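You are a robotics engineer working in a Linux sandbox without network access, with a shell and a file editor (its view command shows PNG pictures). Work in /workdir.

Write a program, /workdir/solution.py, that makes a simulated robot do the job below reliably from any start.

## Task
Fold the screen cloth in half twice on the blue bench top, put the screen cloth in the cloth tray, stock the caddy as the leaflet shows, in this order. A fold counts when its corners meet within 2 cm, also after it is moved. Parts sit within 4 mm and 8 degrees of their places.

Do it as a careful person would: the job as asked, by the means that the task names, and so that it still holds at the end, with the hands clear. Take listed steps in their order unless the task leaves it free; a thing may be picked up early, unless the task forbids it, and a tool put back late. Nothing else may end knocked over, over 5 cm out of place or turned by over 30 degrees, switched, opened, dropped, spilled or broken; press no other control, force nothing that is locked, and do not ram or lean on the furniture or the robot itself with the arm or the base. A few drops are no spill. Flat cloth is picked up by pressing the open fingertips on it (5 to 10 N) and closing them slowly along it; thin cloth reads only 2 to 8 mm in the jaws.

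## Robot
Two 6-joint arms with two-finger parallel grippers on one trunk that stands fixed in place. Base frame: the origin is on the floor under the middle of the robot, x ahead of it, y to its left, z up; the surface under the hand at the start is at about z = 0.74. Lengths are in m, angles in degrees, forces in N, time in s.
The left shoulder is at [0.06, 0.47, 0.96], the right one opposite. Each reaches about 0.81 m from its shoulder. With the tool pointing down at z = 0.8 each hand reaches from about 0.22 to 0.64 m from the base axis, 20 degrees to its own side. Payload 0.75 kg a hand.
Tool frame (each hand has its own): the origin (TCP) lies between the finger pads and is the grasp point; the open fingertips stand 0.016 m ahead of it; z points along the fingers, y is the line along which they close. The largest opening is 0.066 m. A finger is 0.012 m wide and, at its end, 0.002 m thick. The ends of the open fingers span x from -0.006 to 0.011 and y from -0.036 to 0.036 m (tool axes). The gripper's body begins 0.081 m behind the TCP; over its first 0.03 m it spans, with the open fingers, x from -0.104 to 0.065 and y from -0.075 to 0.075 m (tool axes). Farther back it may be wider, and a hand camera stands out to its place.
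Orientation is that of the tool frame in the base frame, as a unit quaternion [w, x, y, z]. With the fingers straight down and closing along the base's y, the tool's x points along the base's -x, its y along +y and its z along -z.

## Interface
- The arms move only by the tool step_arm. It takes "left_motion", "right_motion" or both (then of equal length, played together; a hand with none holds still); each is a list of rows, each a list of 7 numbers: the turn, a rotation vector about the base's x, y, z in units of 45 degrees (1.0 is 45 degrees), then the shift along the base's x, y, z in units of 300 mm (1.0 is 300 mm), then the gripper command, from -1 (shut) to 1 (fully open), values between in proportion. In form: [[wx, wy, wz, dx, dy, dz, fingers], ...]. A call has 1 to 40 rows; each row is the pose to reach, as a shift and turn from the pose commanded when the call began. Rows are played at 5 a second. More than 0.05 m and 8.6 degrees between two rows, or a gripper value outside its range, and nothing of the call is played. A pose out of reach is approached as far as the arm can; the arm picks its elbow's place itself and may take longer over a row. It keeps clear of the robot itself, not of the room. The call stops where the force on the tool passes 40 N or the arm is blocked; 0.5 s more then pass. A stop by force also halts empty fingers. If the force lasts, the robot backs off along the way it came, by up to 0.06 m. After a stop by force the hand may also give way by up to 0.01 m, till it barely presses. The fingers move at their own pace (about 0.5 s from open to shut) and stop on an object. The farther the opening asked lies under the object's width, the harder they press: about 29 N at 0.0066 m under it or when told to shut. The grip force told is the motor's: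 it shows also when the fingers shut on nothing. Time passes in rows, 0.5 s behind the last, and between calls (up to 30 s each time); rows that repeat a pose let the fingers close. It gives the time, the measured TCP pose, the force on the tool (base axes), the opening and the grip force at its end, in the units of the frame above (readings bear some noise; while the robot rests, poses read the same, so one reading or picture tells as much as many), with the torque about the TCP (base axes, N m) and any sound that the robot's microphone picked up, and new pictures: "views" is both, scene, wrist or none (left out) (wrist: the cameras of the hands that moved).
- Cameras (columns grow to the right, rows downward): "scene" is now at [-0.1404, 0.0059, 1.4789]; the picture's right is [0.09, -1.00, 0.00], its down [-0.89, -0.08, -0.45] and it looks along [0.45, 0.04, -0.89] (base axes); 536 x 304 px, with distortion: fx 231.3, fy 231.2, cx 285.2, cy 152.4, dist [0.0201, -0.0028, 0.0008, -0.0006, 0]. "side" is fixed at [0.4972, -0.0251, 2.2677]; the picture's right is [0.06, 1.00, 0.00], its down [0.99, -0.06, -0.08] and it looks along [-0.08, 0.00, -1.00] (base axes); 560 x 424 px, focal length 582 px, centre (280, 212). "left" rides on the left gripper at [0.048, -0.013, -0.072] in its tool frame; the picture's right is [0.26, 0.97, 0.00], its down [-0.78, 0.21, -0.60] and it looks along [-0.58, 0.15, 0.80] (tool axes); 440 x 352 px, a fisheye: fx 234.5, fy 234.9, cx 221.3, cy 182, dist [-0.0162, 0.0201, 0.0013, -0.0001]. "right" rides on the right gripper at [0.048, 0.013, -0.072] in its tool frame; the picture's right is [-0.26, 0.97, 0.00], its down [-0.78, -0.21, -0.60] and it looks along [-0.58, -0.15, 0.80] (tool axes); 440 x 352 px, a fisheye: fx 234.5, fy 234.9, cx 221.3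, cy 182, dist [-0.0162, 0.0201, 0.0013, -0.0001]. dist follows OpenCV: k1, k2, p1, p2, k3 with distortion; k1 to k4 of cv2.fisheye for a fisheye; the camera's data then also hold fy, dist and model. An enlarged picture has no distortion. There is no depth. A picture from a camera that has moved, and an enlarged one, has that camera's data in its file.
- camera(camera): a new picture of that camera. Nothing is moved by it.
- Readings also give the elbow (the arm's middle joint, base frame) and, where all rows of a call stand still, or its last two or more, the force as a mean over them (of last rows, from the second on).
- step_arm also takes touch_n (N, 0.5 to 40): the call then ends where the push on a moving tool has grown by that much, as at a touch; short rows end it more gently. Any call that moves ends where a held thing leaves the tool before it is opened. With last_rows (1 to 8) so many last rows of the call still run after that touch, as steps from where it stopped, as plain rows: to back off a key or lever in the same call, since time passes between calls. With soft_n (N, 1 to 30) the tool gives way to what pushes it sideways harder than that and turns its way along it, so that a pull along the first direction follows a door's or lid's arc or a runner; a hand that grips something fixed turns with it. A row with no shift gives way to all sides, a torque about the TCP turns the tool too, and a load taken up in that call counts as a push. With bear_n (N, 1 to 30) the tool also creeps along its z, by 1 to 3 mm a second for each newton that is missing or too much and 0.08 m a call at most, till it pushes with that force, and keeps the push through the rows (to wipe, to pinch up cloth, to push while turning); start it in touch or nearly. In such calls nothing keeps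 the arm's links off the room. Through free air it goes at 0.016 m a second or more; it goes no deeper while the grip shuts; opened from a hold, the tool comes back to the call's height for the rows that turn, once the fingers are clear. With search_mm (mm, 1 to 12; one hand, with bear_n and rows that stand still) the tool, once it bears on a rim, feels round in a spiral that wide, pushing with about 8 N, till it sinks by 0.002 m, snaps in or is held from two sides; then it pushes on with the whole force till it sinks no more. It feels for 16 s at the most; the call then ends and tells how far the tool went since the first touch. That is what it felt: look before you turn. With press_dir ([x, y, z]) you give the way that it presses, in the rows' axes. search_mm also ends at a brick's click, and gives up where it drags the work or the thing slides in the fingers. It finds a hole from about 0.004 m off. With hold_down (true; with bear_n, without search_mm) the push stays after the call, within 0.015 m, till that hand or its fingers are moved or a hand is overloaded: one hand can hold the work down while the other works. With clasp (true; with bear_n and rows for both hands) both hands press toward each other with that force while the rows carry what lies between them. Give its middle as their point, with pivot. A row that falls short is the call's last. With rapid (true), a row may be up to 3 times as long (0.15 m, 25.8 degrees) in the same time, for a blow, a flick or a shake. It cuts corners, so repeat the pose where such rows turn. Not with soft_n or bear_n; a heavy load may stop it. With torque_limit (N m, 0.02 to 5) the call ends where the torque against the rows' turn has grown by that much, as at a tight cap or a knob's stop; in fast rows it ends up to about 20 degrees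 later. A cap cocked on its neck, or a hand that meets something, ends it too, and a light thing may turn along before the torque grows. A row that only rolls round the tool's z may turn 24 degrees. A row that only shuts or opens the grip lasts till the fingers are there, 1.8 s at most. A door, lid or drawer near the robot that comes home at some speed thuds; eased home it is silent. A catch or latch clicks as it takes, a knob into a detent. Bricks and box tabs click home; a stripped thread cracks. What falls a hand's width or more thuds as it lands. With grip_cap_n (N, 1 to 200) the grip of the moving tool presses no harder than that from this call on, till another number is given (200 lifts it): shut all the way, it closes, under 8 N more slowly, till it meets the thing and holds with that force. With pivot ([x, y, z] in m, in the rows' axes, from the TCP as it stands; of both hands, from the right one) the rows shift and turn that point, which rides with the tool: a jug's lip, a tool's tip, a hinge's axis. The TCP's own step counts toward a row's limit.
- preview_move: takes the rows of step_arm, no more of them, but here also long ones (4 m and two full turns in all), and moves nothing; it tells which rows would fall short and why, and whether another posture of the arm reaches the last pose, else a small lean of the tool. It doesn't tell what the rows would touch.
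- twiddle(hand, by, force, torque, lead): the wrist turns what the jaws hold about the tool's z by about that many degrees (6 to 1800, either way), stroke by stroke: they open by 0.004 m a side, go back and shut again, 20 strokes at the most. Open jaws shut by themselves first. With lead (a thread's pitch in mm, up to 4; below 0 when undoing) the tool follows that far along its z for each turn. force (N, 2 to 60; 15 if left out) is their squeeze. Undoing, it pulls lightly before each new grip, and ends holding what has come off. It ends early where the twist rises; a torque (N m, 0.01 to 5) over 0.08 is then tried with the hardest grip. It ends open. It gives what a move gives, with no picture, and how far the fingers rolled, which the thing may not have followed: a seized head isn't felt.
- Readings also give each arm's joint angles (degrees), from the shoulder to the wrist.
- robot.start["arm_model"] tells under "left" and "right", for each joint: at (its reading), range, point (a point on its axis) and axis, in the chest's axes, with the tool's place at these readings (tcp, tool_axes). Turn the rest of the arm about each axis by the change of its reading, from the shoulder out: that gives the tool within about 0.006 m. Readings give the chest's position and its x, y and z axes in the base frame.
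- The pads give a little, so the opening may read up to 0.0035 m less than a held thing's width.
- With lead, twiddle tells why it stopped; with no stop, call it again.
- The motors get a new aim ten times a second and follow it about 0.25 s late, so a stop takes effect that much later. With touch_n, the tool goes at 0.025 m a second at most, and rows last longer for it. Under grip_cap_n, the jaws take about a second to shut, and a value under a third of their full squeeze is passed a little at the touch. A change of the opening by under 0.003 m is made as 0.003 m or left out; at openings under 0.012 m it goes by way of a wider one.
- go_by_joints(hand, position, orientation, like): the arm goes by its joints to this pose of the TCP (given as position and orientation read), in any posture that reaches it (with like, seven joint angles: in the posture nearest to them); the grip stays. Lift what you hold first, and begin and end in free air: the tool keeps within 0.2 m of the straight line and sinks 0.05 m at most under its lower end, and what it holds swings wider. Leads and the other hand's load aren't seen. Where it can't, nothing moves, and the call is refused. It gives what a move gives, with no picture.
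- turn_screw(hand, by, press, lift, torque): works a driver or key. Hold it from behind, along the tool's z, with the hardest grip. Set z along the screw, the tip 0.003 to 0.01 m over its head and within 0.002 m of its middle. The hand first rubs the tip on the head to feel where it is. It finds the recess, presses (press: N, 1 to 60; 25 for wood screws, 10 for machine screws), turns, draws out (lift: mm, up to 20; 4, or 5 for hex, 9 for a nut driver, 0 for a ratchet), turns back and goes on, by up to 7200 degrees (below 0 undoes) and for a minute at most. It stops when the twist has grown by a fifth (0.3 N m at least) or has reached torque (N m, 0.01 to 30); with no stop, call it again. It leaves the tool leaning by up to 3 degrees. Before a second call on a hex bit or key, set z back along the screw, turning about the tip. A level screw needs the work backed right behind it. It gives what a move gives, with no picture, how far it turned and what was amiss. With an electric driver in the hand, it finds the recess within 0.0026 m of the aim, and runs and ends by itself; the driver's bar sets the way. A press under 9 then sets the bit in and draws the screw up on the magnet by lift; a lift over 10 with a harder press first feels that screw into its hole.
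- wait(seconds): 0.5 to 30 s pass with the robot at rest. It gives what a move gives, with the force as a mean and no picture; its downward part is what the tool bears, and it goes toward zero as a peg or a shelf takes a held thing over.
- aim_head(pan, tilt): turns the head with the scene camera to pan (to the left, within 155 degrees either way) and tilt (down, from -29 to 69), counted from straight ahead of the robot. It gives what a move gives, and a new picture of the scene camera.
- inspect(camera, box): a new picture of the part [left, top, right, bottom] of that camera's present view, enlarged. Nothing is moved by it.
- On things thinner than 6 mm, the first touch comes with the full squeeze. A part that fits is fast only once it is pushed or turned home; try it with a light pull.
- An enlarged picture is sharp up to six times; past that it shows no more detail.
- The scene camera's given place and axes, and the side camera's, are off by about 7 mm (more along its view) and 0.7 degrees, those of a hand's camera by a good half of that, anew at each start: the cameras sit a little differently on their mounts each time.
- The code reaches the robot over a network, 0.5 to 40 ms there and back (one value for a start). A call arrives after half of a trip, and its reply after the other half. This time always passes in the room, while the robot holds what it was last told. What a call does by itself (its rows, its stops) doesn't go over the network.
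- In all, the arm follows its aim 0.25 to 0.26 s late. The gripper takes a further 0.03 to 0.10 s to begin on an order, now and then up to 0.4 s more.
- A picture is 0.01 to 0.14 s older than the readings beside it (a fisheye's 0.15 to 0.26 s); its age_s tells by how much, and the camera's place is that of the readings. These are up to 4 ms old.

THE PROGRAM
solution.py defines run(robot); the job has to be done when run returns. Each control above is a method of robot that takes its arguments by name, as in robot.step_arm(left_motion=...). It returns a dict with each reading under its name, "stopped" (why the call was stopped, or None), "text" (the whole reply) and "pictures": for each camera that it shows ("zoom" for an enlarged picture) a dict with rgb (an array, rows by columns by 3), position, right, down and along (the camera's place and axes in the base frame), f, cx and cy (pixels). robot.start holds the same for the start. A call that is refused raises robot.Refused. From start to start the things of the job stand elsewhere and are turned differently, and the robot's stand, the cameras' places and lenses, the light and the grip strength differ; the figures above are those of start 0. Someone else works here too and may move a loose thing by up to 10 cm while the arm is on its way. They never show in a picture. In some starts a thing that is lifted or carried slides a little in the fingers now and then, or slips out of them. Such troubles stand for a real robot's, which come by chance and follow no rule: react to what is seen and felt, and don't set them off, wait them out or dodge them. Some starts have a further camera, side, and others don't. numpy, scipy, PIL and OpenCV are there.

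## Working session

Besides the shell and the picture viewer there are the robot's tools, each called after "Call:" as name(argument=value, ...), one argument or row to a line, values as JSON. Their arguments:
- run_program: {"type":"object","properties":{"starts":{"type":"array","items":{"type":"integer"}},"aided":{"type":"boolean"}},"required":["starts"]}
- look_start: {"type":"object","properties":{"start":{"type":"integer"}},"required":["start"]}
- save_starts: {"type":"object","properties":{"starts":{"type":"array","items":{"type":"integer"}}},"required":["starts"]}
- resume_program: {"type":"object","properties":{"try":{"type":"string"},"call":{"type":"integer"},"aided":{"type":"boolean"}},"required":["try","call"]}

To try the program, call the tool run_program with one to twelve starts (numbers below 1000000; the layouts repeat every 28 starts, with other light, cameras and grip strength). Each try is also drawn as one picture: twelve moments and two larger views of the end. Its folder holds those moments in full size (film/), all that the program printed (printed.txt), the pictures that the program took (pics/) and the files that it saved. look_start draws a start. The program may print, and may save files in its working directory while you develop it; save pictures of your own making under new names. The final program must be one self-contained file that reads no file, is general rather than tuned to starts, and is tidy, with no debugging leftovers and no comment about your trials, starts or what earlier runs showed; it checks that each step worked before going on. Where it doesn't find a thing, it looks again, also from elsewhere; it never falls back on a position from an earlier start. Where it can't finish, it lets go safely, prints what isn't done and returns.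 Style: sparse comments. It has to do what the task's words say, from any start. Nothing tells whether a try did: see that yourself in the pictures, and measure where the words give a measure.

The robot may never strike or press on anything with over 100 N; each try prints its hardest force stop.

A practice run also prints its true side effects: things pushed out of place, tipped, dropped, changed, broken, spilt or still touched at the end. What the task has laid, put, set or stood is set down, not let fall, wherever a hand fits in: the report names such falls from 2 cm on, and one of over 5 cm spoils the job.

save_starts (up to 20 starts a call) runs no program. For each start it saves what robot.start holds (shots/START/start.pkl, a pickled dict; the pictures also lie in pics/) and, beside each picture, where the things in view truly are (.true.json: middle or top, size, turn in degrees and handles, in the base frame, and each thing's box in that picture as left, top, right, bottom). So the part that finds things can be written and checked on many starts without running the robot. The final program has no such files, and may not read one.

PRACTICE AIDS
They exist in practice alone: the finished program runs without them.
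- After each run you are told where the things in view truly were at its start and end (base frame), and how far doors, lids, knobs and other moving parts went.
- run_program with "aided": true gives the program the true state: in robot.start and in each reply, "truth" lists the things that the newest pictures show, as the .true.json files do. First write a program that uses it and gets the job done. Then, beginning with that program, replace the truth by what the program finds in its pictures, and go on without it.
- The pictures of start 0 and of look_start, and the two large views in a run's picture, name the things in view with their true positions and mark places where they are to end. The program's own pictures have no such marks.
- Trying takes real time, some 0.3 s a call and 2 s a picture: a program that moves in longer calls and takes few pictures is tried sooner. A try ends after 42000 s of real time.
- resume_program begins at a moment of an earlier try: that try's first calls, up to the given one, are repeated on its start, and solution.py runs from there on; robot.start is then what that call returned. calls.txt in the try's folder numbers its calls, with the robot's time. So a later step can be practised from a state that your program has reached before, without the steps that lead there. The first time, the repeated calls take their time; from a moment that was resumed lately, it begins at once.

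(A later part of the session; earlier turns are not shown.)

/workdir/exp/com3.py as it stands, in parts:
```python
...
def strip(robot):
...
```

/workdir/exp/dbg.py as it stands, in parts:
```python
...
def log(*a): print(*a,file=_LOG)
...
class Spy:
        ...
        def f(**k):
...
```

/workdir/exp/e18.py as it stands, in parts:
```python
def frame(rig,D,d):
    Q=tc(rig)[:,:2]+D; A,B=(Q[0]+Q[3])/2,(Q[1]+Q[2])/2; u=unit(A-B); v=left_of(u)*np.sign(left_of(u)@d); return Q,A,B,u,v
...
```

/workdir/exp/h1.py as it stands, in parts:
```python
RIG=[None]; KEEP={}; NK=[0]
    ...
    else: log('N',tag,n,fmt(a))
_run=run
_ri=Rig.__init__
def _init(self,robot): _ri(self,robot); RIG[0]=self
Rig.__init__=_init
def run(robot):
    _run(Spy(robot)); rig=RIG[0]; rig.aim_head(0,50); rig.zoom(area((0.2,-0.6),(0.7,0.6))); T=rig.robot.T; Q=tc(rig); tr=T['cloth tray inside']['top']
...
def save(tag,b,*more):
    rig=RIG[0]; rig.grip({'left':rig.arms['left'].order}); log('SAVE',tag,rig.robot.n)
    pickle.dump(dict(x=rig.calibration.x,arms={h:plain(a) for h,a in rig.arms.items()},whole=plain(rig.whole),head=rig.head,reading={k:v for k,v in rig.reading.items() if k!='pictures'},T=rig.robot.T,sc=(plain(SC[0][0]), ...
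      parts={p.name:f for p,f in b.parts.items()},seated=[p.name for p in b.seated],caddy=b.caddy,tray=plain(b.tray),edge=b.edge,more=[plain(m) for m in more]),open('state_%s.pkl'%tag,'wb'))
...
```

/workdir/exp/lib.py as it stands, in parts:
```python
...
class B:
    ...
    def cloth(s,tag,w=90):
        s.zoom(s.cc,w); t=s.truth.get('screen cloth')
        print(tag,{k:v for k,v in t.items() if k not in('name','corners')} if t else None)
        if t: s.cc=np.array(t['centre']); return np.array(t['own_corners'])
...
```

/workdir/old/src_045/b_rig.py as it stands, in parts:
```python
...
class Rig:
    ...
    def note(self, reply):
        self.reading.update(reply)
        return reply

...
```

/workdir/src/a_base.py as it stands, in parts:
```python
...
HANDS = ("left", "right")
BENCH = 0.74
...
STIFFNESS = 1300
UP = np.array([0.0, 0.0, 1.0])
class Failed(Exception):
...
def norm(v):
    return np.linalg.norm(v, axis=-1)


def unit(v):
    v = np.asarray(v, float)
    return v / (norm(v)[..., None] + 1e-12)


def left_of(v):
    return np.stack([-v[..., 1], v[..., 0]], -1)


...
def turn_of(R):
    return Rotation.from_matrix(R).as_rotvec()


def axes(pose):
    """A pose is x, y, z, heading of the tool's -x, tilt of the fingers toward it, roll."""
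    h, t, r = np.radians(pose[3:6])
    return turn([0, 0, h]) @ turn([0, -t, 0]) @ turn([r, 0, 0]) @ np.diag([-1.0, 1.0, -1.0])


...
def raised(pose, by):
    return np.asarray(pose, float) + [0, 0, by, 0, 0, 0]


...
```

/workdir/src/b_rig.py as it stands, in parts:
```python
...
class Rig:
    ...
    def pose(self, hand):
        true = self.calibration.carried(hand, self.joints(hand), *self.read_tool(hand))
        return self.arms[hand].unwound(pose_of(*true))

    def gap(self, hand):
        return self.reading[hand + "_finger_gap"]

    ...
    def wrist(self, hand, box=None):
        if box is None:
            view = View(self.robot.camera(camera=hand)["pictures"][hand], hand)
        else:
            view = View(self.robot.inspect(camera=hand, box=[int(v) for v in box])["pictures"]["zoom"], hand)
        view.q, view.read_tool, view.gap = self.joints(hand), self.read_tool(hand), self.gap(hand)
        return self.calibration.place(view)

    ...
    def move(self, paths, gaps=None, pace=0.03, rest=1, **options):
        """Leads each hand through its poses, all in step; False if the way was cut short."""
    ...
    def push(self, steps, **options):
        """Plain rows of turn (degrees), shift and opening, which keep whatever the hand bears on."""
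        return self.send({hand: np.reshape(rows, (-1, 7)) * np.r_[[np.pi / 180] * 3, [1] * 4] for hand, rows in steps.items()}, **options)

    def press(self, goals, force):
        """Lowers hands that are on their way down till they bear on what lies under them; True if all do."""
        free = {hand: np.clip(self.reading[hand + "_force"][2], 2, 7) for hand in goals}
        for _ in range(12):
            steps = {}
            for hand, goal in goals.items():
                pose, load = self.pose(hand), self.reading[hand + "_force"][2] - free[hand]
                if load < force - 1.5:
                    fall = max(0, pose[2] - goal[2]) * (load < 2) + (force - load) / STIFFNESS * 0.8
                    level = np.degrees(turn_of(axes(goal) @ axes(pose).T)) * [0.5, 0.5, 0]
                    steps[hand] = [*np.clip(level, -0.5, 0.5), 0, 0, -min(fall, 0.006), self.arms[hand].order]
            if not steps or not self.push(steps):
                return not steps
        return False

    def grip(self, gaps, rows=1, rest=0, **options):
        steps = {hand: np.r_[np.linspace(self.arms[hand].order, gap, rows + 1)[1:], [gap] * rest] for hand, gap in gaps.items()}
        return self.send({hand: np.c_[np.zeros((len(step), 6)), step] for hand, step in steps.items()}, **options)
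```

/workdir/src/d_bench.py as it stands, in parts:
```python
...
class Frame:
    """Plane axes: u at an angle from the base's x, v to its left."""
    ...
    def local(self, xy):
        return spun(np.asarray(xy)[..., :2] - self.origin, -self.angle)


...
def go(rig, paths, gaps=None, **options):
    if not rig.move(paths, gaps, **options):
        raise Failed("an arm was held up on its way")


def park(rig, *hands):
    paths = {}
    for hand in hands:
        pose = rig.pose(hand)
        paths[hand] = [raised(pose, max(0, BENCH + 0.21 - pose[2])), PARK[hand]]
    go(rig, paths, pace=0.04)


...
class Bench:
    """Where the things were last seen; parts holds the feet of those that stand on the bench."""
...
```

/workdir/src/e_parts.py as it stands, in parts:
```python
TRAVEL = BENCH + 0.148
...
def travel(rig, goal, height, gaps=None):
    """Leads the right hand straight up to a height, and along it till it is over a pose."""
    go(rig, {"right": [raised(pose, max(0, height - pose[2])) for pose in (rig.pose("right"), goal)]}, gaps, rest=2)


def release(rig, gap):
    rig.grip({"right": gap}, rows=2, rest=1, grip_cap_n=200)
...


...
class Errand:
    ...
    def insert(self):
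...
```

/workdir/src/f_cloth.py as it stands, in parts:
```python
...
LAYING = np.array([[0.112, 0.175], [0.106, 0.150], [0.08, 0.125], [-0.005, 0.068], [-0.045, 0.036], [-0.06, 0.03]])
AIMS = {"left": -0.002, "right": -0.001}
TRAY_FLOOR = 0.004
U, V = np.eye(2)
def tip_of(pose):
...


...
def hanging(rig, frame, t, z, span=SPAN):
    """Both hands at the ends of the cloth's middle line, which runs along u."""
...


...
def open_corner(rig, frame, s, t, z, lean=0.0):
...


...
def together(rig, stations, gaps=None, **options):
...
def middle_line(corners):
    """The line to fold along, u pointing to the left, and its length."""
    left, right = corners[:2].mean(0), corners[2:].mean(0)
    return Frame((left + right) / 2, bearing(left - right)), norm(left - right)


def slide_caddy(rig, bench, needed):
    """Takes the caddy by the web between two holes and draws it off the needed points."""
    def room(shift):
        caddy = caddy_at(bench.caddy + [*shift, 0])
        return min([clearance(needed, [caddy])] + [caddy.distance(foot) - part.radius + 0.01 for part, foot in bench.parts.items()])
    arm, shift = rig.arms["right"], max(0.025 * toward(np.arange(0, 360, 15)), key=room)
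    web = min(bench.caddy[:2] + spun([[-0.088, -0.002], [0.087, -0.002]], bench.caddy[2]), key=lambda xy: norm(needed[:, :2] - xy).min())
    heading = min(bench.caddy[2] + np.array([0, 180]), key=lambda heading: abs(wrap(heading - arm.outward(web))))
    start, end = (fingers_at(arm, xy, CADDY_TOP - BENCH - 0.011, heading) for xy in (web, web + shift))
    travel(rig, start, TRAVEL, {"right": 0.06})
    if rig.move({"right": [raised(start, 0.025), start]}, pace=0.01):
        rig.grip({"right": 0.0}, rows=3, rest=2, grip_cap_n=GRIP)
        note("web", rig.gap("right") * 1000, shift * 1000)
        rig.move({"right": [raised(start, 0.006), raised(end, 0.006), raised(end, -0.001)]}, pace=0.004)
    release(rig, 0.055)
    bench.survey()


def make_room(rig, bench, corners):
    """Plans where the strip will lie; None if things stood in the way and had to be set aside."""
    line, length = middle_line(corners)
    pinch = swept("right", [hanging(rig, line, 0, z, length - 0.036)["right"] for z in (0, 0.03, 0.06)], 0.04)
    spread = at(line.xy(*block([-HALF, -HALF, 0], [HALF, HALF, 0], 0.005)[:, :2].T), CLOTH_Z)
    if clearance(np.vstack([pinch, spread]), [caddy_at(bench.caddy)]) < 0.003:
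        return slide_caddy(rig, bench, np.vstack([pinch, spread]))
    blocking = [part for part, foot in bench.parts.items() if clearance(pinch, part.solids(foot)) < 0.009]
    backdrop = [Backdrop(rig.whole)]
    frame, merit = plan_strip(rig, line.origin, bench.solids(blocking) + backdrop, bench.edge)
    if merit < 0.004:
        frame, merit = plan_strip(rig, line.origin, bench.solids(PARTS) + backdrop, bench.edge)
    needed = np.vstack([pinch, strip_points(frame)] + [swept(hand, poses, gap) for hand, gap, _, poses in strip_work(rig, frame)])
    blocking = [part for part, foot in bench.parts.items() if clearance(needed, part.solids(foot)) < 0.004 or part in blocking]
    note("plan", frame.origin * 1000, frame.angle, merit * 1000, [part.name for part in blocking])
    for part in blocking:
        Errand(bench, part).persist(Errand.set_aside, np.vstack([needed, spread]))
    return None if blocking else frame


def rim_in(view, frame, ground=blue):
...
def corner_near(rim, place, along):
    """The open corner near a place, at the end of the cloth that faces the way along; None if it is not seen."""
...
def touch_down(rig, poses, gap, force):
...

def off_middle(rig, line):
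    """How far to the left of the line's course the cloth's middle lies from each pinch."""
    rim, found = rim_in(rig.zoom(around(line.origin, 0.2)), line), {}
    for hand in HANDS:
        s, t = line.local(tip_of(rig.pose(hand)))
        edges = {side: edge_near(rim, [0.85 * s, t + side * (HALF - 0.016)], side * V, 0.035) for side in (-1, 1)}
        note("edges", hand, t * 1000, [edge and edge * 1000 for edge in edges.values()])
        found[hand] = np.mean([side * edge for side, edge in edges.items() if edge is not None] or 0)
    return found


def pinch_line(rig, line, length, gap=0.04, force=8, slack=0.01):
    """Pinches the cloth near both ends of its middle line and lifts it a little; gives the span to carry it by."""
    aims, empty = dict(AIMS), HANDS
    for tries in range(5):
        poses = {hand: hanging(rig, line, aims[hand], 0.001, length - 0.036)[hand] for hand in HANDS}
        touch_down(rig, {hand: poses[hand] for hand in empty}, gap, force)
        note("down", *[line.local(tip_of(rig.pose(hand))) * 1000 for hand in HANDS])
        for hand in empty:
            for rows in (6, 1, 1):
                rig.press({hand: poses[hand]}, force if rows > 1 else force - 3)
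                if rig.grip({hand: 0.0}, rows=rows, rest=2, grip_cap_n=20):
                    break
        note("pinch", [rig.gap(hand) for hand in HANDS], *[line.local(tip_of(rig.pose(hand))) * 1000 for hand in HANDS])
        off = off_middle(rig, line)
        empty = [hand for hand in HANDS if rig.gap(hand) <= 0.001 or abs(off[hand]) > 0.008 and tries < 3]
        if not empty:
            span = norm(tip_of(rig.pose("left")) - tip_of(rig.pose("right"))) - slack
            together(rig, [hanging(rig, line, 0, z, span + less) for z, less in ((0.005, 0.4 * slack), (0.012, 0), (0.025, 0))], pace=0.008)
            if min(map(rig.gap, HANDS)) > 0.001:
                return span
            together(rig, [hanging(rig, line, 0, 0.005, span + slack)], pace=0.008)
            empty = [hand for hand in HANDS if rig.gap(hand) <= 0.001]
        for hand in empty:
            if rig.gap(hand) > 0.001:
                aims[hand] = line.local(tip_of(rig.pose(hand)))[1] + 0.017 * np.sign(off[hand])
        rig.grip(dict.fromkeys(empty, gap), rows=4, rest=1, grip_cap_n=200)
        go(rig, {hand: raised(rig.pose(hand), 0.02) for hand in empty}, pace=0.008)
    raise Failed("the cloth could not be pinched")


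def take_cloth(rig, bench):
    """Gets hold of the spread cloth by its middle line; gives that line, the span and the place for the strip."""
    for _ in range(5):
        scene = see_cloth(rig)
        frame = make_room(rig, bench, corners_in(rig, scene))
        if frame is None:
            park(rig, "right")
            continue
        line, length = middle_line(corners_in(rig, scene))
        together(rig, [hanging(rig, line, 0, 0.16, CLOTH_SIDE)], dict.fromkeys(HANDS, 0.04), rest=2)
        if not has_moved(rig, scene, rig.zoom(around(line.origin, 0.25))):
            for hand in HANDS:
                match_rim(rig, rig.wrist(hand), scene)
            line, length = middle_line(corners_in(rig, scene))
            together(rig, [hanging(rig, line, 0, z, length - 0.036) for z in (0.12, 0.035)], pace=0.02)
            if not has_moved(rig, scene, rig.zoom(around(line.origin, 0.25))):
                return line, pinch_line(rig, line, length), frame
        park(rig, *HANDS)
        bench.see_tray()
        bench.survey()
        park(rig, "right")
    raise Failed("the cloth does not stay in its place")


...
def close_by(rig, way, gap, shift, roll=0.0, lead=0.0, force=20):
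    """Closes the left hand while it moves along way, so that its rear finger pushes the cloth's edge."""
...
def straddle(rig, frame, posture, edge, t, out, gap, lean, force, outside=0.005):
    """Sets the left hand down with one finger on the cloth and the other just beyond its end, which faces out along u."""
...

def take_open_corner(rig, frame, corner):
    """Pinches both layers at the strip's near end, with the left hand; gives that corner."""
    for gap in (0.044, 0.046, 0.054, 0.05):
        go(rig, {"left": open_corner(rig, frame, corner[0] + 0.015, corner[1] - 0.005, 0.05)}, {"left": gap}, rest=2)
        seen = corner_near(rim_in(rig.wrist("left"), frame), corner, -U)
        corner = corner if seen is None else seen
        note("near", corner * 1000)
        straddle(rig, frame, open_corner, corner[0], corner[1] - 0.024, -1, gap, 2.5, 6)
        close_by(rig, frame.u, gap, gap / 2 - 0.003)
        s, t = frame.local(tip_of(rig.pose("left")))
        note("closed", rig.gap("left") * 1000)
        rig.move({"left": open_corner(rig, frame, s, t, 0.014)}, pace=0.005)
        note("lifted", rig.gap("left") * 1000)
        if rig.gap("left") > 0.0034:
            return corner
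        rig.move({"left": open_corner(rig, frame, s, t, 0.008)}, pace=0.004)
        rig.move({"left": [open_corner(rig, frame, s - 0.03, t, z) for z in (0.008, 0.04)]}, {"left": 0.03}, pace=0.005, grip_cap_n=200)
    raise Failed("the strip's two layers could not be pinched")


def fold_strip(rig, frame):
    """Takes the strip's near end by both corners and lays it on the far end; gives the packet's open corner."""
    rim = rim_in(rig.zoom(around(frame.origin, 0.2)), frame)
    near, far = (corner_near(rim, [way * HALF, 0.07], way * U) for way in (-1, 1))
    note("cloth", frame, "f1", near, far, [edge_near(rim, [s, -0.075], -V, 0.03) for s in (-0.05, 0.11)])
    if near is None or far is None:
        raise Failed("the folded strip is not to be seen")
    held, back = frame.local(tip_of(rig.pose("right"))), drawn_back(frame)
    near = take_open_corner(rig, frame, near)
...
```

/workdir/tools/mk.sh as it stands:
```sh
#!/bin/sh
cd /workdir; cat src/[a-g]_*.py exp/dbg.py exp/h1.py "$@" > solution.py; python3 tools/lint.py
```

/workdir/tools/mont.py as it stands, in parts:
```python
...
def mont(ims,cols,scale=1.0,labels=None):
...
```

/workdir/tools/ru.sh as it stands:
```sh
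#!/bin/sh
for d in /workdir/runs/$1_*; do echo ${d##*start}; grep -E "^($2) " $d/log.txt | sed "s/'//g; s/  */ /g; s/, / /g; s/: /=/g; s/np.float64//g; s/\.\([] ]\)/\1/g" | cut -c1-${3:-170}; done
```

```bash
cd /workdir; tools/ru.sh 082 'N land|C take' 130 | python3 -c "
import sys,re
for l in sys.stdin:
    l=l.strip()
    if re.fullmatch(r'\d+',l): print('\n'+l,end=' '); continue
    if l.startswith('N land'): print('\n  ',re.sub(r'N land #\d+ ','',l),end=' ')
    else:
        m=re.findall(r'\([^)]*\)',l); r=l[l.rindex(')')+1:]
        print('|',m[0],m[1],r.replace('gaps','g').replace('undone','u'),end='')
"
```

```text
171 
   [-6.6 4.7] -7.2 3.1 1.3 | (-10 27 0) (-0 5 1)  0 1.2 0 6 g 2.6 2.6| (-11 27 0) (-2 -6 2)  u
   [-6.9 4.9] None 2.4 2.6 | (-12 27 0) (1 5 7)  1 2.5 0 11 g 2.6 2.2| (-12 27 0) (-2 -2 0)  u
   [-4.1 2.6] None 2.7 2.8 | (-14 28 0) (0 -3 2)  2 2.0 2 8 g 3.7 3.7| (-14 28 0) (-1 -3 1)  3.7 26.9
172 
   [-5.8 3.8] None 4.4 1.1 | (-1 17 -1) (-2 1 6)  0 1.2 4 6 g 5.1 4.6| (-1 17 -1) (4 6 18)  u
   [-5.4 2.1] None 4.8 2.6 | (-1 17 -1) (0 -9 10)  1 2.5 4 11 g 2.4 2.4| (-0 16 -1) (8 -9 6)  u
   [-5.3 0.8] None 5.5 2.3 | (-10 25 -1) (26 -21 9)  2 2.0 2 8 g 3.1 2.9| (-32 47 -1) (27 -14 56)  2.9 90.0
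186 
   [-2.7 1.8] -3.6 4.0 1.6 | (-10 28 -1) (-2 7 12)  0 1.2 4 11 g 4.6 3.2| (-11 27 -1) (11 14 7)  u
   [-2.9 0.5] None 3.6 1.8 | (-11 27 -1) (-6 7 16)  1 1.2 0 6 g 6.4 4.6| (-11 27 -1) (-5 3 0)  u
   [-2.8 2 ] None 4.7 2.6 | (-16 31 -1) (2 1 1)  2 2.0 2 8 g 6.7 2.3| (-15 31 -1) (34 -7 46)  2.3 26.9
187 
   [-5.3 4.8] -5.8 3.6 2.8 | (-8 23 -1) (18 -5 14)  0 2.5 0 6 g 2.3 2.3| (-8 21 -1) (27 2 6)  u
   [-4.7 1.4] -9.6 3.4 1.6 | (-9 21 -1) (-2 -17 0)  1 1.2 0 11 g 2.3 2.3| (-9 21 -1) (10 -23 2)  u
188 
   [-6.2 2.1] -6.1 4.7 2.9 | (-20 64 -1) (3 6 14)  0 2.5 0 11 g 3.1 3.1| (-20 64 -1) (12 10 7)  u
   [-4.6 2.4] None 4.9 1.5 | (-20 64 -1) (13 9 15)  1 1.2 4 6 g 3.1 3.1| (-20 64 -1) (9 8 12)  u
   [-3.6 2.7] None 4.6 2.5 | (-19 62 -1) (0 -3 22)  2 2.0 2 8 g 3.1 3.1| (-17 61 -1) (2 -4 22)  3.1 76.0
189 
   [-4.2 3.3] -4.5 1.8 2.8 | (-15 40 -1) (18 -7 22)  0 2.5 4 6 g 4.3 2.6| (-10 34 -1) (26 1 10)  u
   [-3.6 0.8] -11.5 1.3 1.5 
   [3.8 1.5] -3.7 1.2 1.6 | (-10 34 -1) (11 2 19)  1 1.2 4 11 g 5.9 5.0| (-10 34 -1) (14 -2 12)  u
   [-3 0.5] -3.2 1.4 2.5 | (-10 34 -1) (7 -2 16)  2 2.0 2 8 g 3.0 3.0| (-11 34 -1) (8 -2 15)  3.0 84.0
191 
   [-6.1 4.4] -5.4 4.9 3.0 | (-13 15 -1) (-1 -27 32)  0 2.5 4 11 g 2.4 2.4| (-11 12 -1) (3 -30 6)  u
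   [-5.2 1.7] -5.7 5.3 2.9 | (-11 12 -1) (9 -46 3)  1 2.5 0 6 g 2.3 2.3| (-11 12 -1) (-1 -41 -11)  u
   [-5.3 4.1] None 4.9 2.3 | (-26 22 -1) (-13 -37 20)  2 2.0 2 8 g 2.1 2.1| (-25 23 -1) (-10 -36 23)  2.1 90.0
192 
   [-5 3.8] -6.8 3.6 1.7 | (19 9 0) (49 47 10)  0 1.2 0 6 g 2.3 2.3| (20 9 0) (47 51 0)  u
   [-4.6 0.6] None 5.6 3.2 | (19 9 0) (-17 39 6)  1 2.5 0 11 g 2.6 2.6| (19 9 0) (21 48 0)  u
   [-5.1 4.5] None 3.8 2.5 | (10 20 0) (55 43 12)  2 2.0 2 8 g 2.3 2.3| (10 20 0) (61 48 58)  2.3 34.0
194 
   [-2.4 2.1] -2.8 4.2 1.9 | (3 3 2) (-7 -0 9)  0 1.2 0 11 g 7.1 4.8| (3 3 2) (3 2 11)  u
   [-4.8 4.7] -2.0 4.0 3.1 | (-5 4 2) (-2 0 24)  1 2.5 4 6 g 4.8 4.4| (-5 4 2) (-1 3 4)  u
   [-3.9 3.8] -5.7 3.7 2.5 | (-4 3 2) (2 -0 12)  2 2.0 2 8 g 3.1 3.1| (-4 4 2) (3 -0 11)  3.1 81.7
195 
   [-5 2.6] -8.6 4.1 1.5 | (5 23 0) (36 29 13)  0 1.2 4 6 g 2.3 2.3| (5 23 0) (21 29 0)  u
   [-5.9 4.1] None 4.5 2.8 | (1 24 -1) (3 38 3)  1 2.5 4 11 g 10.7 10.9| (1 24 -1) (6 38 0)  u
   [-4.8 4.8] None 4.3 2.4 | (-4 29 -1) (24 31 11)  2 2.0 2 8 g 2.3 2.3| (-2 29 -1) (33 33 58)  2.3 68.7
196 
   [-4.5 2.1] -5.8 3.7 1.5 | (-6 44 0) (24 12 10)  0 1.2 4 11 g 2.7 2.7| (-2 36 0) (39 27 0)  u
   [-4.7 3.5] 31.8 4.4 1.5 
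   [-41.7 3.4] -6.6 3.9 1.4 | (-2 36 0) (21 36 -12)  1 1.2 0 6 g 2.3 2.2| (-2 36 0) (31 34 0)  u
   [-4.7 3.7] None 3.8 2.5 | (-1 36 0) (63 17 9)  2 2.0 2 8 g 2.5 2.5| (-2 36 0) (65 26 58)  2.5 45.7
208 
   [-6.2 3.7] None 2.9 1.5 | (13 14 0) (36 34 12)  0 1.2 0 11 g 2.3 2.3| (13 14 0) (20 37 5)  u
   [-3.6 2.5] None 5.1 3.1 | (13 14 0) (-19 34 11)  1 2.5 4 6 g 3.1 3.1| (13 13 0) (-4 38 -5)  u
   [-6.5 4.1] None 3.4 2.3 | (6 21 0) (32 30 8)  2 2.0 2 8 g 2.3 2.3| (6 23 -1) (49 44 59)  2.3 34.0
```

```bash
cd /workdir; python3 - <<'E'
import glob,re,cv2,sys
sys.path.insert(0,'tools'); from mont import mont
ims=[];lab=[]
for d in ['081_start142','070_start88','082_start186','082_start192','082_start195','082_start196','082_start208','082_start172']:
    L=open('runs/%s/log.txt'%d).read(); n=int(re.search(r'C tap #(\d+)',L)[1]) if 'C tap' in L else 0
    n=int(re.search(r'C f2 #(\d+)',L)[1])
    fs=sorted(glob.glob('runs/%s/s_*z.png'%d)); f=min(fs,key=lambda f:abs(int(f[-8:-5])-n-1))
    im=cv2.imread(f); h,w=im.shape[:2]; ims.append(im[:,int(w*.25):int(w*.75)]); lab.append(d)
cv2.imwrite('v/a.png',mont(ims,4,0.9,lab)); print(h,w)
E
```

```text
Traceback (most recent call last):
  File "<stdin>", line 6, in <module>
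TypeError: 'NoneType' object is not subscriptable
```

View /workdir/v/a.png

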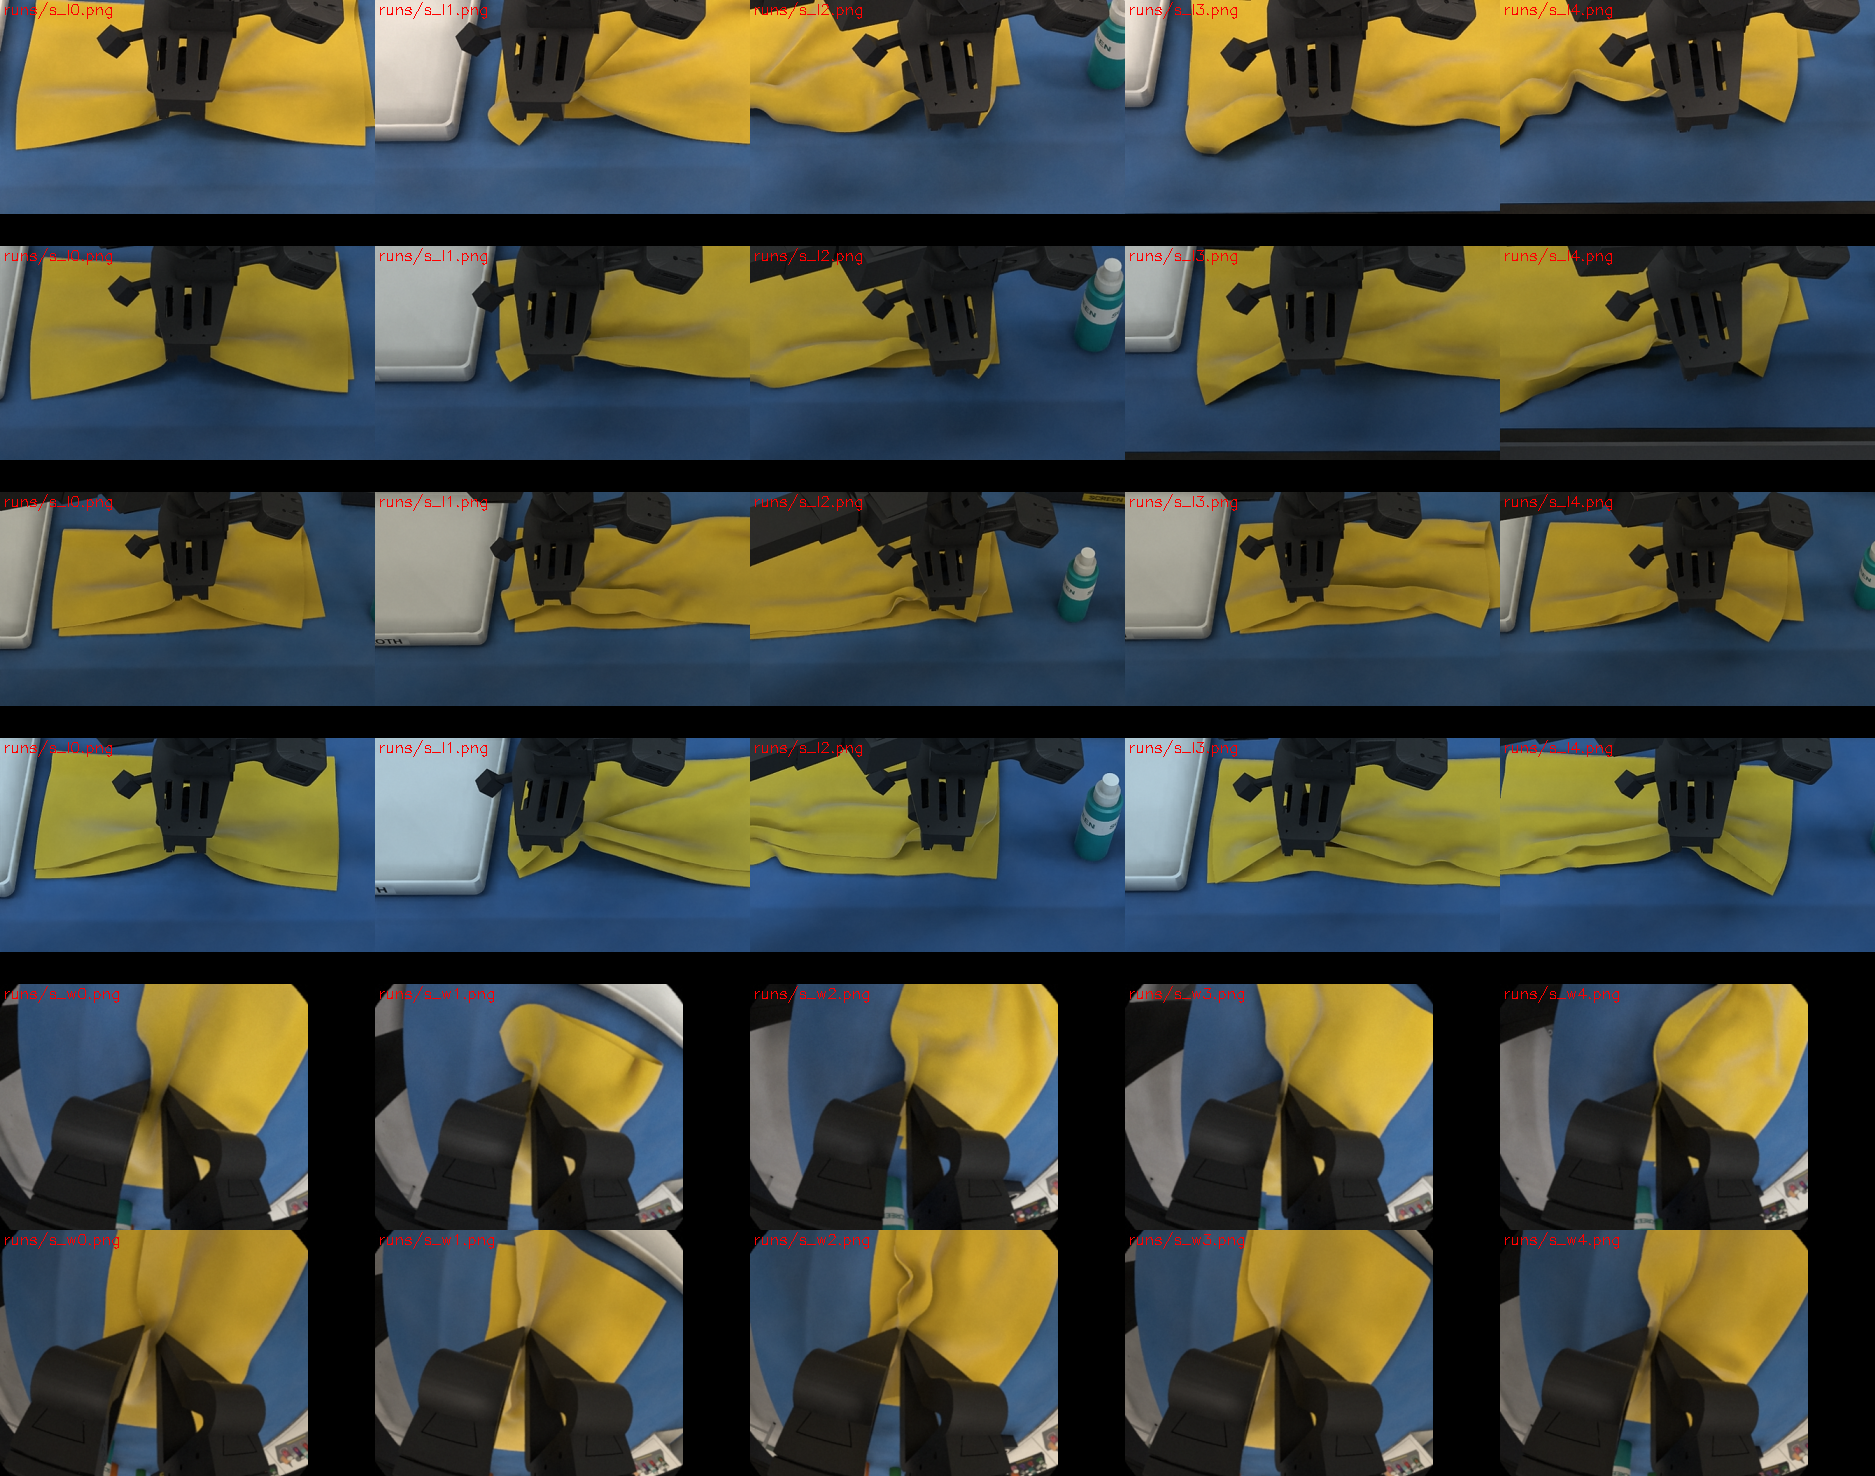

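```bash
cd /workdir; rm v/a.png; python3 - <<'E'
import glob,re,cv2,sys
sys.path.insert(0,'tools'); from mont import mont
ims=[];lab=[]
for d in ['081_start142','070_start88','082_start186','082_start192','082_start195','082_start196','082_start208','082_start172']:
    fs=sorted(glob.glob('runs/%s/s_*z.png'%d)); L=open('runs/%s/log.txt'%d).read()
    n=int(re.search(r'C tap #(\d+)',L)[1])
    f=min(fs,key=lambda f:abs(int(f[-8:-5])-n-1)) if d[:3]!='082' else fs[-1]
    im=cv2.imread(f); import numpy as np
    b,g,r=np.moveaxis(im.astype(int),-1,0); m=(g-b>50)&(r>g*.9)&(g>.7*r); ys,xs=np.nonzero(m); cx,cy=int(np.median(xs)),int(np.median(ys)); s=int(np.sqrt(m.sum())*1.0)
    ims.append(cv2.resize(cv2.getRectSubPix(im,(2*s,2*s),(cx,cy)),(300,300),interpolation=cv2.INTER_CUBIC)); lab.append(d)
cv2.imwrite('v/a.png',mont(ims,4,1,lab))
E
```

```text
(no output)
```

View /workdir/v/a.png

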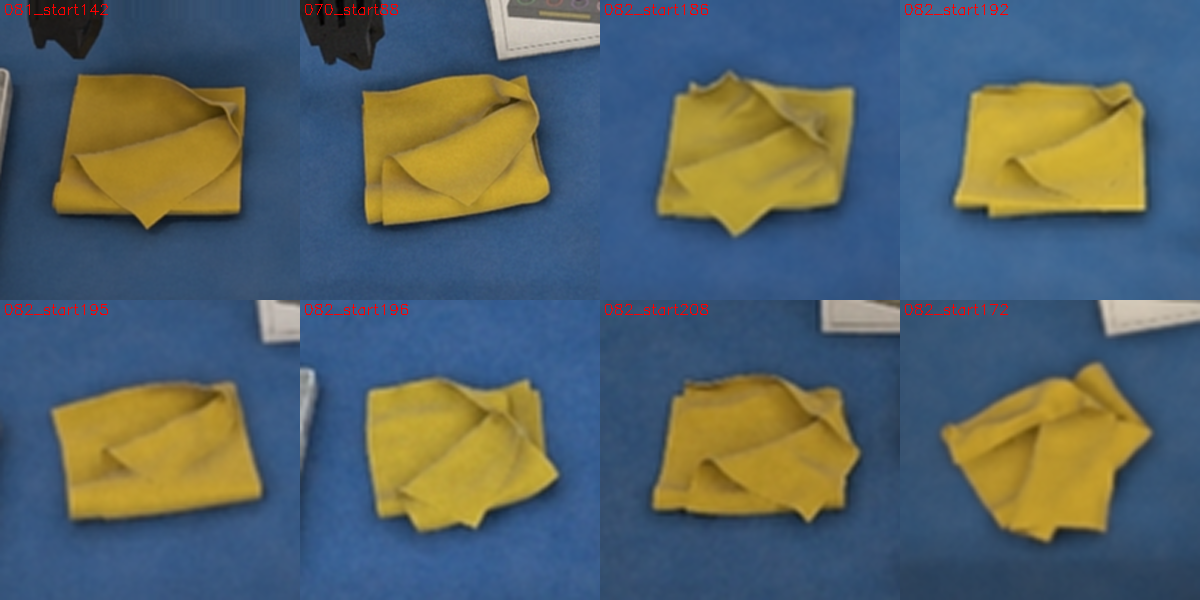

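```bash
cd /workdir; sed -n 56,66p runs/081_start144/calls.txt | cut -c1-230; tools/ru.sh 070 'C f1' | grep -A1 '^88'; ls runs/081_start144 | grep -v '^[sk]_'
```

```text
56 99.4 s step_arm
57 100.1 s step_arm
58 100.9 s step_arm
59 101.6 s step_arm
60 102.3 s step_arm
61 105.5 s step_arm
62 106.2 s step_arm
63 109.4 s step_arm
64 111.0 s step_arm
65 114.7 s step_arm
66 120.7 s step_arm
88
C f1 #70 (12 4 2) (10 21 0) c3,c2 (140 67) (-157 54) [-146.2 76 ] [152.8 73 ] [ nan -3.7]
calls.txt
film
film.png
log.txt
pics
printed.txt
solution.py
state_packet.pkl
state_tray.pkl
```

```bash
cd /workdir; python3 - <<'E'
p='/workdir/src/f_cloth.py'; s=open(p).read()
a=s.index('def off_middle'); b=s.index('def take_cloth')
s=s[:a]+'''def pinch_line(rig, line, length, gap=0.04, force=8, slack=0.01):
    """Pinches the cloth near both ends of a line and lifts it a little; gives the span to carry it by."""
    poses, empty = hanging(rig, line, 0, 0.001, length - 0.036), HANDS
    for _ in range(4):
        touch_down(rig, {hand: poses[hand] for hand in empty}, gap, force)
        note("down", *[line.local(tip_of(rig.pose(hand))) * 1000 - [side * (length - 0.036) * 500, 0] for hand, side in zip(HANDS, (1, -1))])
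        for hand in empty:
            for rows in (6, 2, 1):
                if rig.gap(hand) > gap / 2:
                    rig.press({hand: poses[hand]}, force - 1)
                if rig.grip({hand: 0.0}, rows=rows, rest=2, grip_cap_n=20):
                    break
        note("pinch", [rig.gap(hand) for hand in HANDS], *[line.local(tip_of(rig.pose(hand))) * 1000 - [side * (length - 0.036) * 500, 0] for hand, side in zip(HANDS, (1, -1))], poses["right"][4], (tip_of(rig.pose("right"))[2] - BENCH) * 1000)
        if min(map(rig.gap, HANDS)) > 0.001:
            span = norm(tip_of(rig.pose("left")) - tip_of(rig.pose("right"))) - slack
            together(rig, [hanging(rig, line, 0, z, span + less) for z, less in ((0.005, 0.4 * slack), (0.012, 0), (0.025, 0))], pace=0.008)
            if min(map(rig.gap, HANDS)) > 0.001:
                return span
            together(rig, [hanging(rig, line, 0, 0.005, span + slack)], pace=0.008)
        empty = [hand for hand in HANDS if rig.gap(hand) <= 0.001]
        go(rig, {hand: raised(poses[hand], 0.02) for hand in empty}, dict.fromkeys(empty, gap), pace=0.008, grip_cap_n=200)
    raise Failed("the cloth could not be pinched")


'''+s[b:]
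s=s.replace("AIMS = {\"left\": -0.002, \"right\": -0.001}\n","")
s=s.replace("return Frame((left + right) / 2, bearing","return Frame((left + right) / 2 - 0.001 * left_of(unit(left - right)), bearing")
open(p,'w').write(s)
p='/workdir/src/b_rig.py'; s=open(p).read()
old=s[s.index("                    fall = max(0, pose[2] - goal[2]) * (load < 2)"):s.index("            if not steps or not self.push(steps):")]
new='''                    fall, lever = np.clip(pose[2] - goal[2], 0, 0.006) * (load < 2), pose[:3] - self.arms[hand].shoulder
                    swing = np.cross(UP, lever) / (lever[:2] @ lever[:2]) * min((force - load) / STIFFNESS * 0.8, 0.006 - fall)
                    level = np.clip(np.degrees(turn_of(axes(goal) @ axes(pose).T)) * [0.5, 0.5, 0], -0.5, 0.5)
                    steps[hand] = [*level + np.degrees(swing), *np.cross(swing, lever) - fall * UP, self.arms[hand].order]
'''
s=s.replace(old,new).replace('''"""Lowers hands that are on their way down till they bear on what lies under them; True if all do."""''','''"""Lowers hands that are on their way down till they bear on what lies under them; True if all do.

        The push comes from the shoulder alone, so that the fingers do not creep.
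        """''')
open(p,'w').write(s)
E
python3 tools/mont.py v/a.png 3 0.75 $(ls runs/081_start165/s_0*z.png | sed -n '8p;11p;14p') $(ls runs/081_start165/s_0*r.png | sed -n '5p;6p;7p'); tools/ru.sh 081 'N web' | grep web; ls runs/081_start165/s_0*
```

```text
N web #37 23.2 [ -0 -25]
N web #50 23.2 [ -0 -25]
N web #63 23.2 [ -0 -25]
N web #76 23.2 [ 6.5 -24.1]
runs/081_start165/s_004z.png
runs/081_start165/s_006r.png
runs/081_start165/s_008r.png
runs/081_start165/s_010r.png
runs/081_start165/s_012r.png
runs/081_start165/s_014z.png
runs/081_start165/s_016z.png
runs/081_start165/s_018l.png
runs/081_start165/s_020l.png
runs/081_start165/s_022l.png
runs/081_start165/s_024l.png
runs/081_start165/s_026z.png
runs/081_start165/s_027z.png
runs/081_start165/s_029z.png
runs/081_start165/s_031r.png
runs/081_start165/s_034z.png
runs/081_start165/s_042z.png
runs/081_start165/s_044r.png
runs/081_start165/s_047z.png
runs/081_start165/s_055z.png
runs/081_start165/s_057r.png
runs/081_start165/s_060z.png
runs/081_start165/s_068z.png
runs/081_start165/s_070r.png
runs/081_start165/s_073z.png
runs/081_start165/s_081z.png
runs/081_start165/s_083r.png
runs/081_start165/s_086z.png
runs/081_start165/s_088z.png
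runs/081_start165/s_089l.png
runs/081_start165/s_090r.png
runs/081_start165/s_092z.png
```

Call:
look_start(
  start=165,
)

```text
time_s: 0.0
left_position: [0.3537, 0.0067, 0.9565]
left_orientation: [-0.005, 0.0, 1.0, 0.007]
left_force: [1.1, -0.9, 1.3]
left_ft_torque: [0.06, 0.0, 0.0]
left_finger_gap: 0.0661
left_grip_force: 0.2
left_joint angles: [57.6, 44.5, 0.0, 41.0, 0.0, 95.5, 57.5]
left_elbow: [0.195, 0.2571, 1.1319]
right_position: [0.4565, -0.3719, 1.0258]
right_orientation: [-0.005, -0.001, 1.0, -0.002]
right_force: [1.0, 0.3, -0.3]
right_ft_torque: [-0.01, -0.04, -0.03]
right_finger_gap: 0.0661
right_grip_force: 0.0
right_joint angles: [13.9, 10.1, 0.0, 83.6, 0.0, 87.0, 13.7]
right_elbow: [0.1681, -0.443, 1.2449]
chest position: [0.0002, 0.0, 0.9599]
chest axes: [[1.0, -0.0002, 0.0], [0.0002, 1.0, 0.0], [0.0, 0.0, 1.0]]
head pan, tilt: [9.6, 55.8]
pictures: runs/083_start165/pics/000_scene.png, runs/083_start165/pics/000_right.png, runs/083_start165/pics/000_left.png, runs/083_start165/pics/000_side.png
```

```bash
cd /workdir; python3 - <<'E'
import cv2,sys,numpy as np
sys.path.insert(0,'tools'); from mont import mont
d='runs/081_start165/'
ims=[]
for f in ['s_034z','s_047z','s_060z','s_073z','s_086z']:
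    im=cv2.imread(d+f+'.png'); h,w=im.shape[:2]; ims.append(cv2.resize(im[:,int(w*.3):int(w*.85)],(400,int(400*h/(w*.55)))))
ims.append(cv2.resize(cv2.imread(d+'s_006r.png'),(400,320)))
cv2.imwrite('v/a.png',mont(ims,3,1))
E
```

```text
(no output)
```

View /workdir/v/a.png

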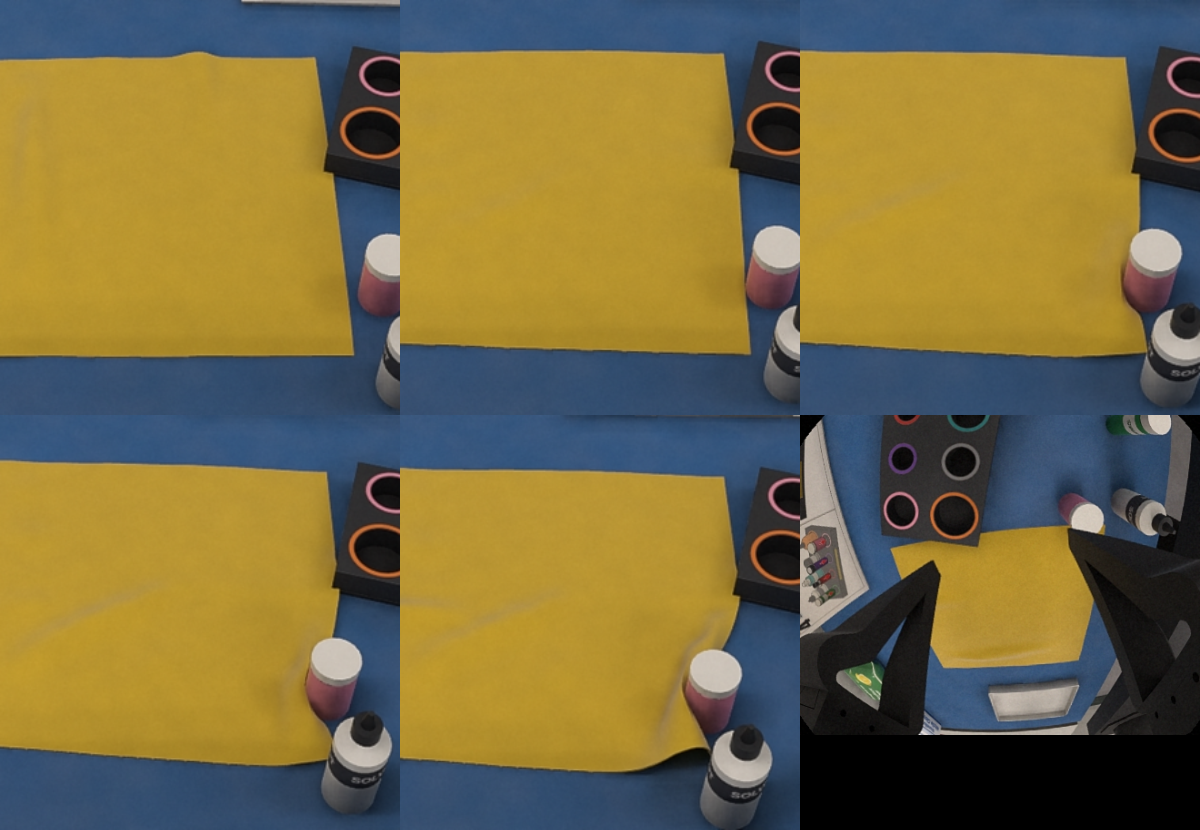

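```bash
cd /workdir; python3 - <<'E'
p='/workdir/src/f_cloth.py'; s=open(p).read()
s=s.replace('''def slide_caddy(rig, bench, needed):
    """Takes the caddy by the web between two holes and draws it off the needed points."""''','''def slide_caddy(rig, bench, needed, pin):
    """Takes the caddy by the web between two holes and draws it off the needed points, while the left hand pins the cloth."""''')
s=s.replace('''    travel(rig, start, TRAVEL, {"right": 0.06})
''','''    go(rig, {"left": raised(pin, 0.12)}, {"left": 0.04})
    touch_down(rig, {"left": pin}, 0.04, 14)
    travel(rig, start, TRAVEL, {"right": 0.06})
''')
s=s.replace('''        rig.move({"right": [raised(start, 0.006), raised(end, 0.006), raised(end, -0.001)]}, pace=0.004)
    release(rig, 0.055)
''','''        rig.move({"right": [raised(start, 0.012), raised(end, 0.012)]}, pace=0.004)
        note("slid", (rig.pose("right") - end)[:3] * 1000, rig.reading["right_force"], rig.reading["left_force"])
        note("look", "right")
        rig.move({"right": raised(end, -0.001)}, pace=0.004)
    release(rig, 0.055)
    park(rig, "left")
''')
s=s.replace("return slide_caddy(rig, bench, np.vstack([pinch, spread]))",'return slide_caddy(rig, bench, np.vstack([pinch, spread]), hanging(rig, line, 0, 0.001, length - 0.08)["left"])')
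a=s.index('def take_open_corner'); b=s.index('def fold_strip')
s=s[:a]+'''def take_open_corner(rig, frame, corner, gap=0.044):
    """Pinches both layers at the strip's near end, with the left hand; gives that corner."""
    for _ in range(3):
        go(rig, {"left": open_corner(rig, frame, corner[0] + 0.015, corner[1] - 0.005, 0.05)}, {"left": gap}, rest=2, grip_cap_n=200)
        seen = corner_near(rim_in(rig.wrist("left"), frame), corner, -U)
        corner = corner if seen is None else seen
        note("near", corner * 1000)
        note("save", "strip", None, frame, corner)
        straddle(rig, frame, open_corner, corner[0], corner[1] - 0.024, -1, gap, 2.2, 7)
        close_by(rig, frame.u, gap, gap / 2 - 0.003)
        note("closed", rig.gap("left") * 1000)
        if rig.gap("left") > 0.0015:
            return corner
    raise Failed("the strip's end could not be pinched")


'''+s[b:]
open(p,'w').write(s)
p='/workdir/exp/h1.py'; s=open(p).read()
s=s.replace("rig=RIG[0]; rig.grip({'left':rig.arms['left'].order}); log('SAVE'","rig=RIG[0]; b=b or BN[0]; rig.grip({'left':rig.arms['left'].order}); log('SAVE'")
s=s.replace("_run=run\n","_run=run\nBN=[None]; _bi=Bench.__init__\ndef _binit(self,rig): _bi(self,rig); BN[0]=self\nBench.__init__=_binit\n")
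open(p,'w').write(s)
E
cat > exp/e51.py <<'E'
_dc=do_cloth
def do_cloth(rig,bench,undone):
    try: _dc(rig,bench,undone)
    except Failed as e: note("FAILED",e)
    undone[:]=['x']; raise Failed('end')
E
tools/mk.sh exp/e51.py; python3 -c "print([(s,s%28) for s in [193,221,200,209,198,207,182,203]])"
```

```text
[(193, 25), (221, 25), (200, 4), (209, 13), (198, 2), (207, 11), (182, 14), (203, 7)]
```

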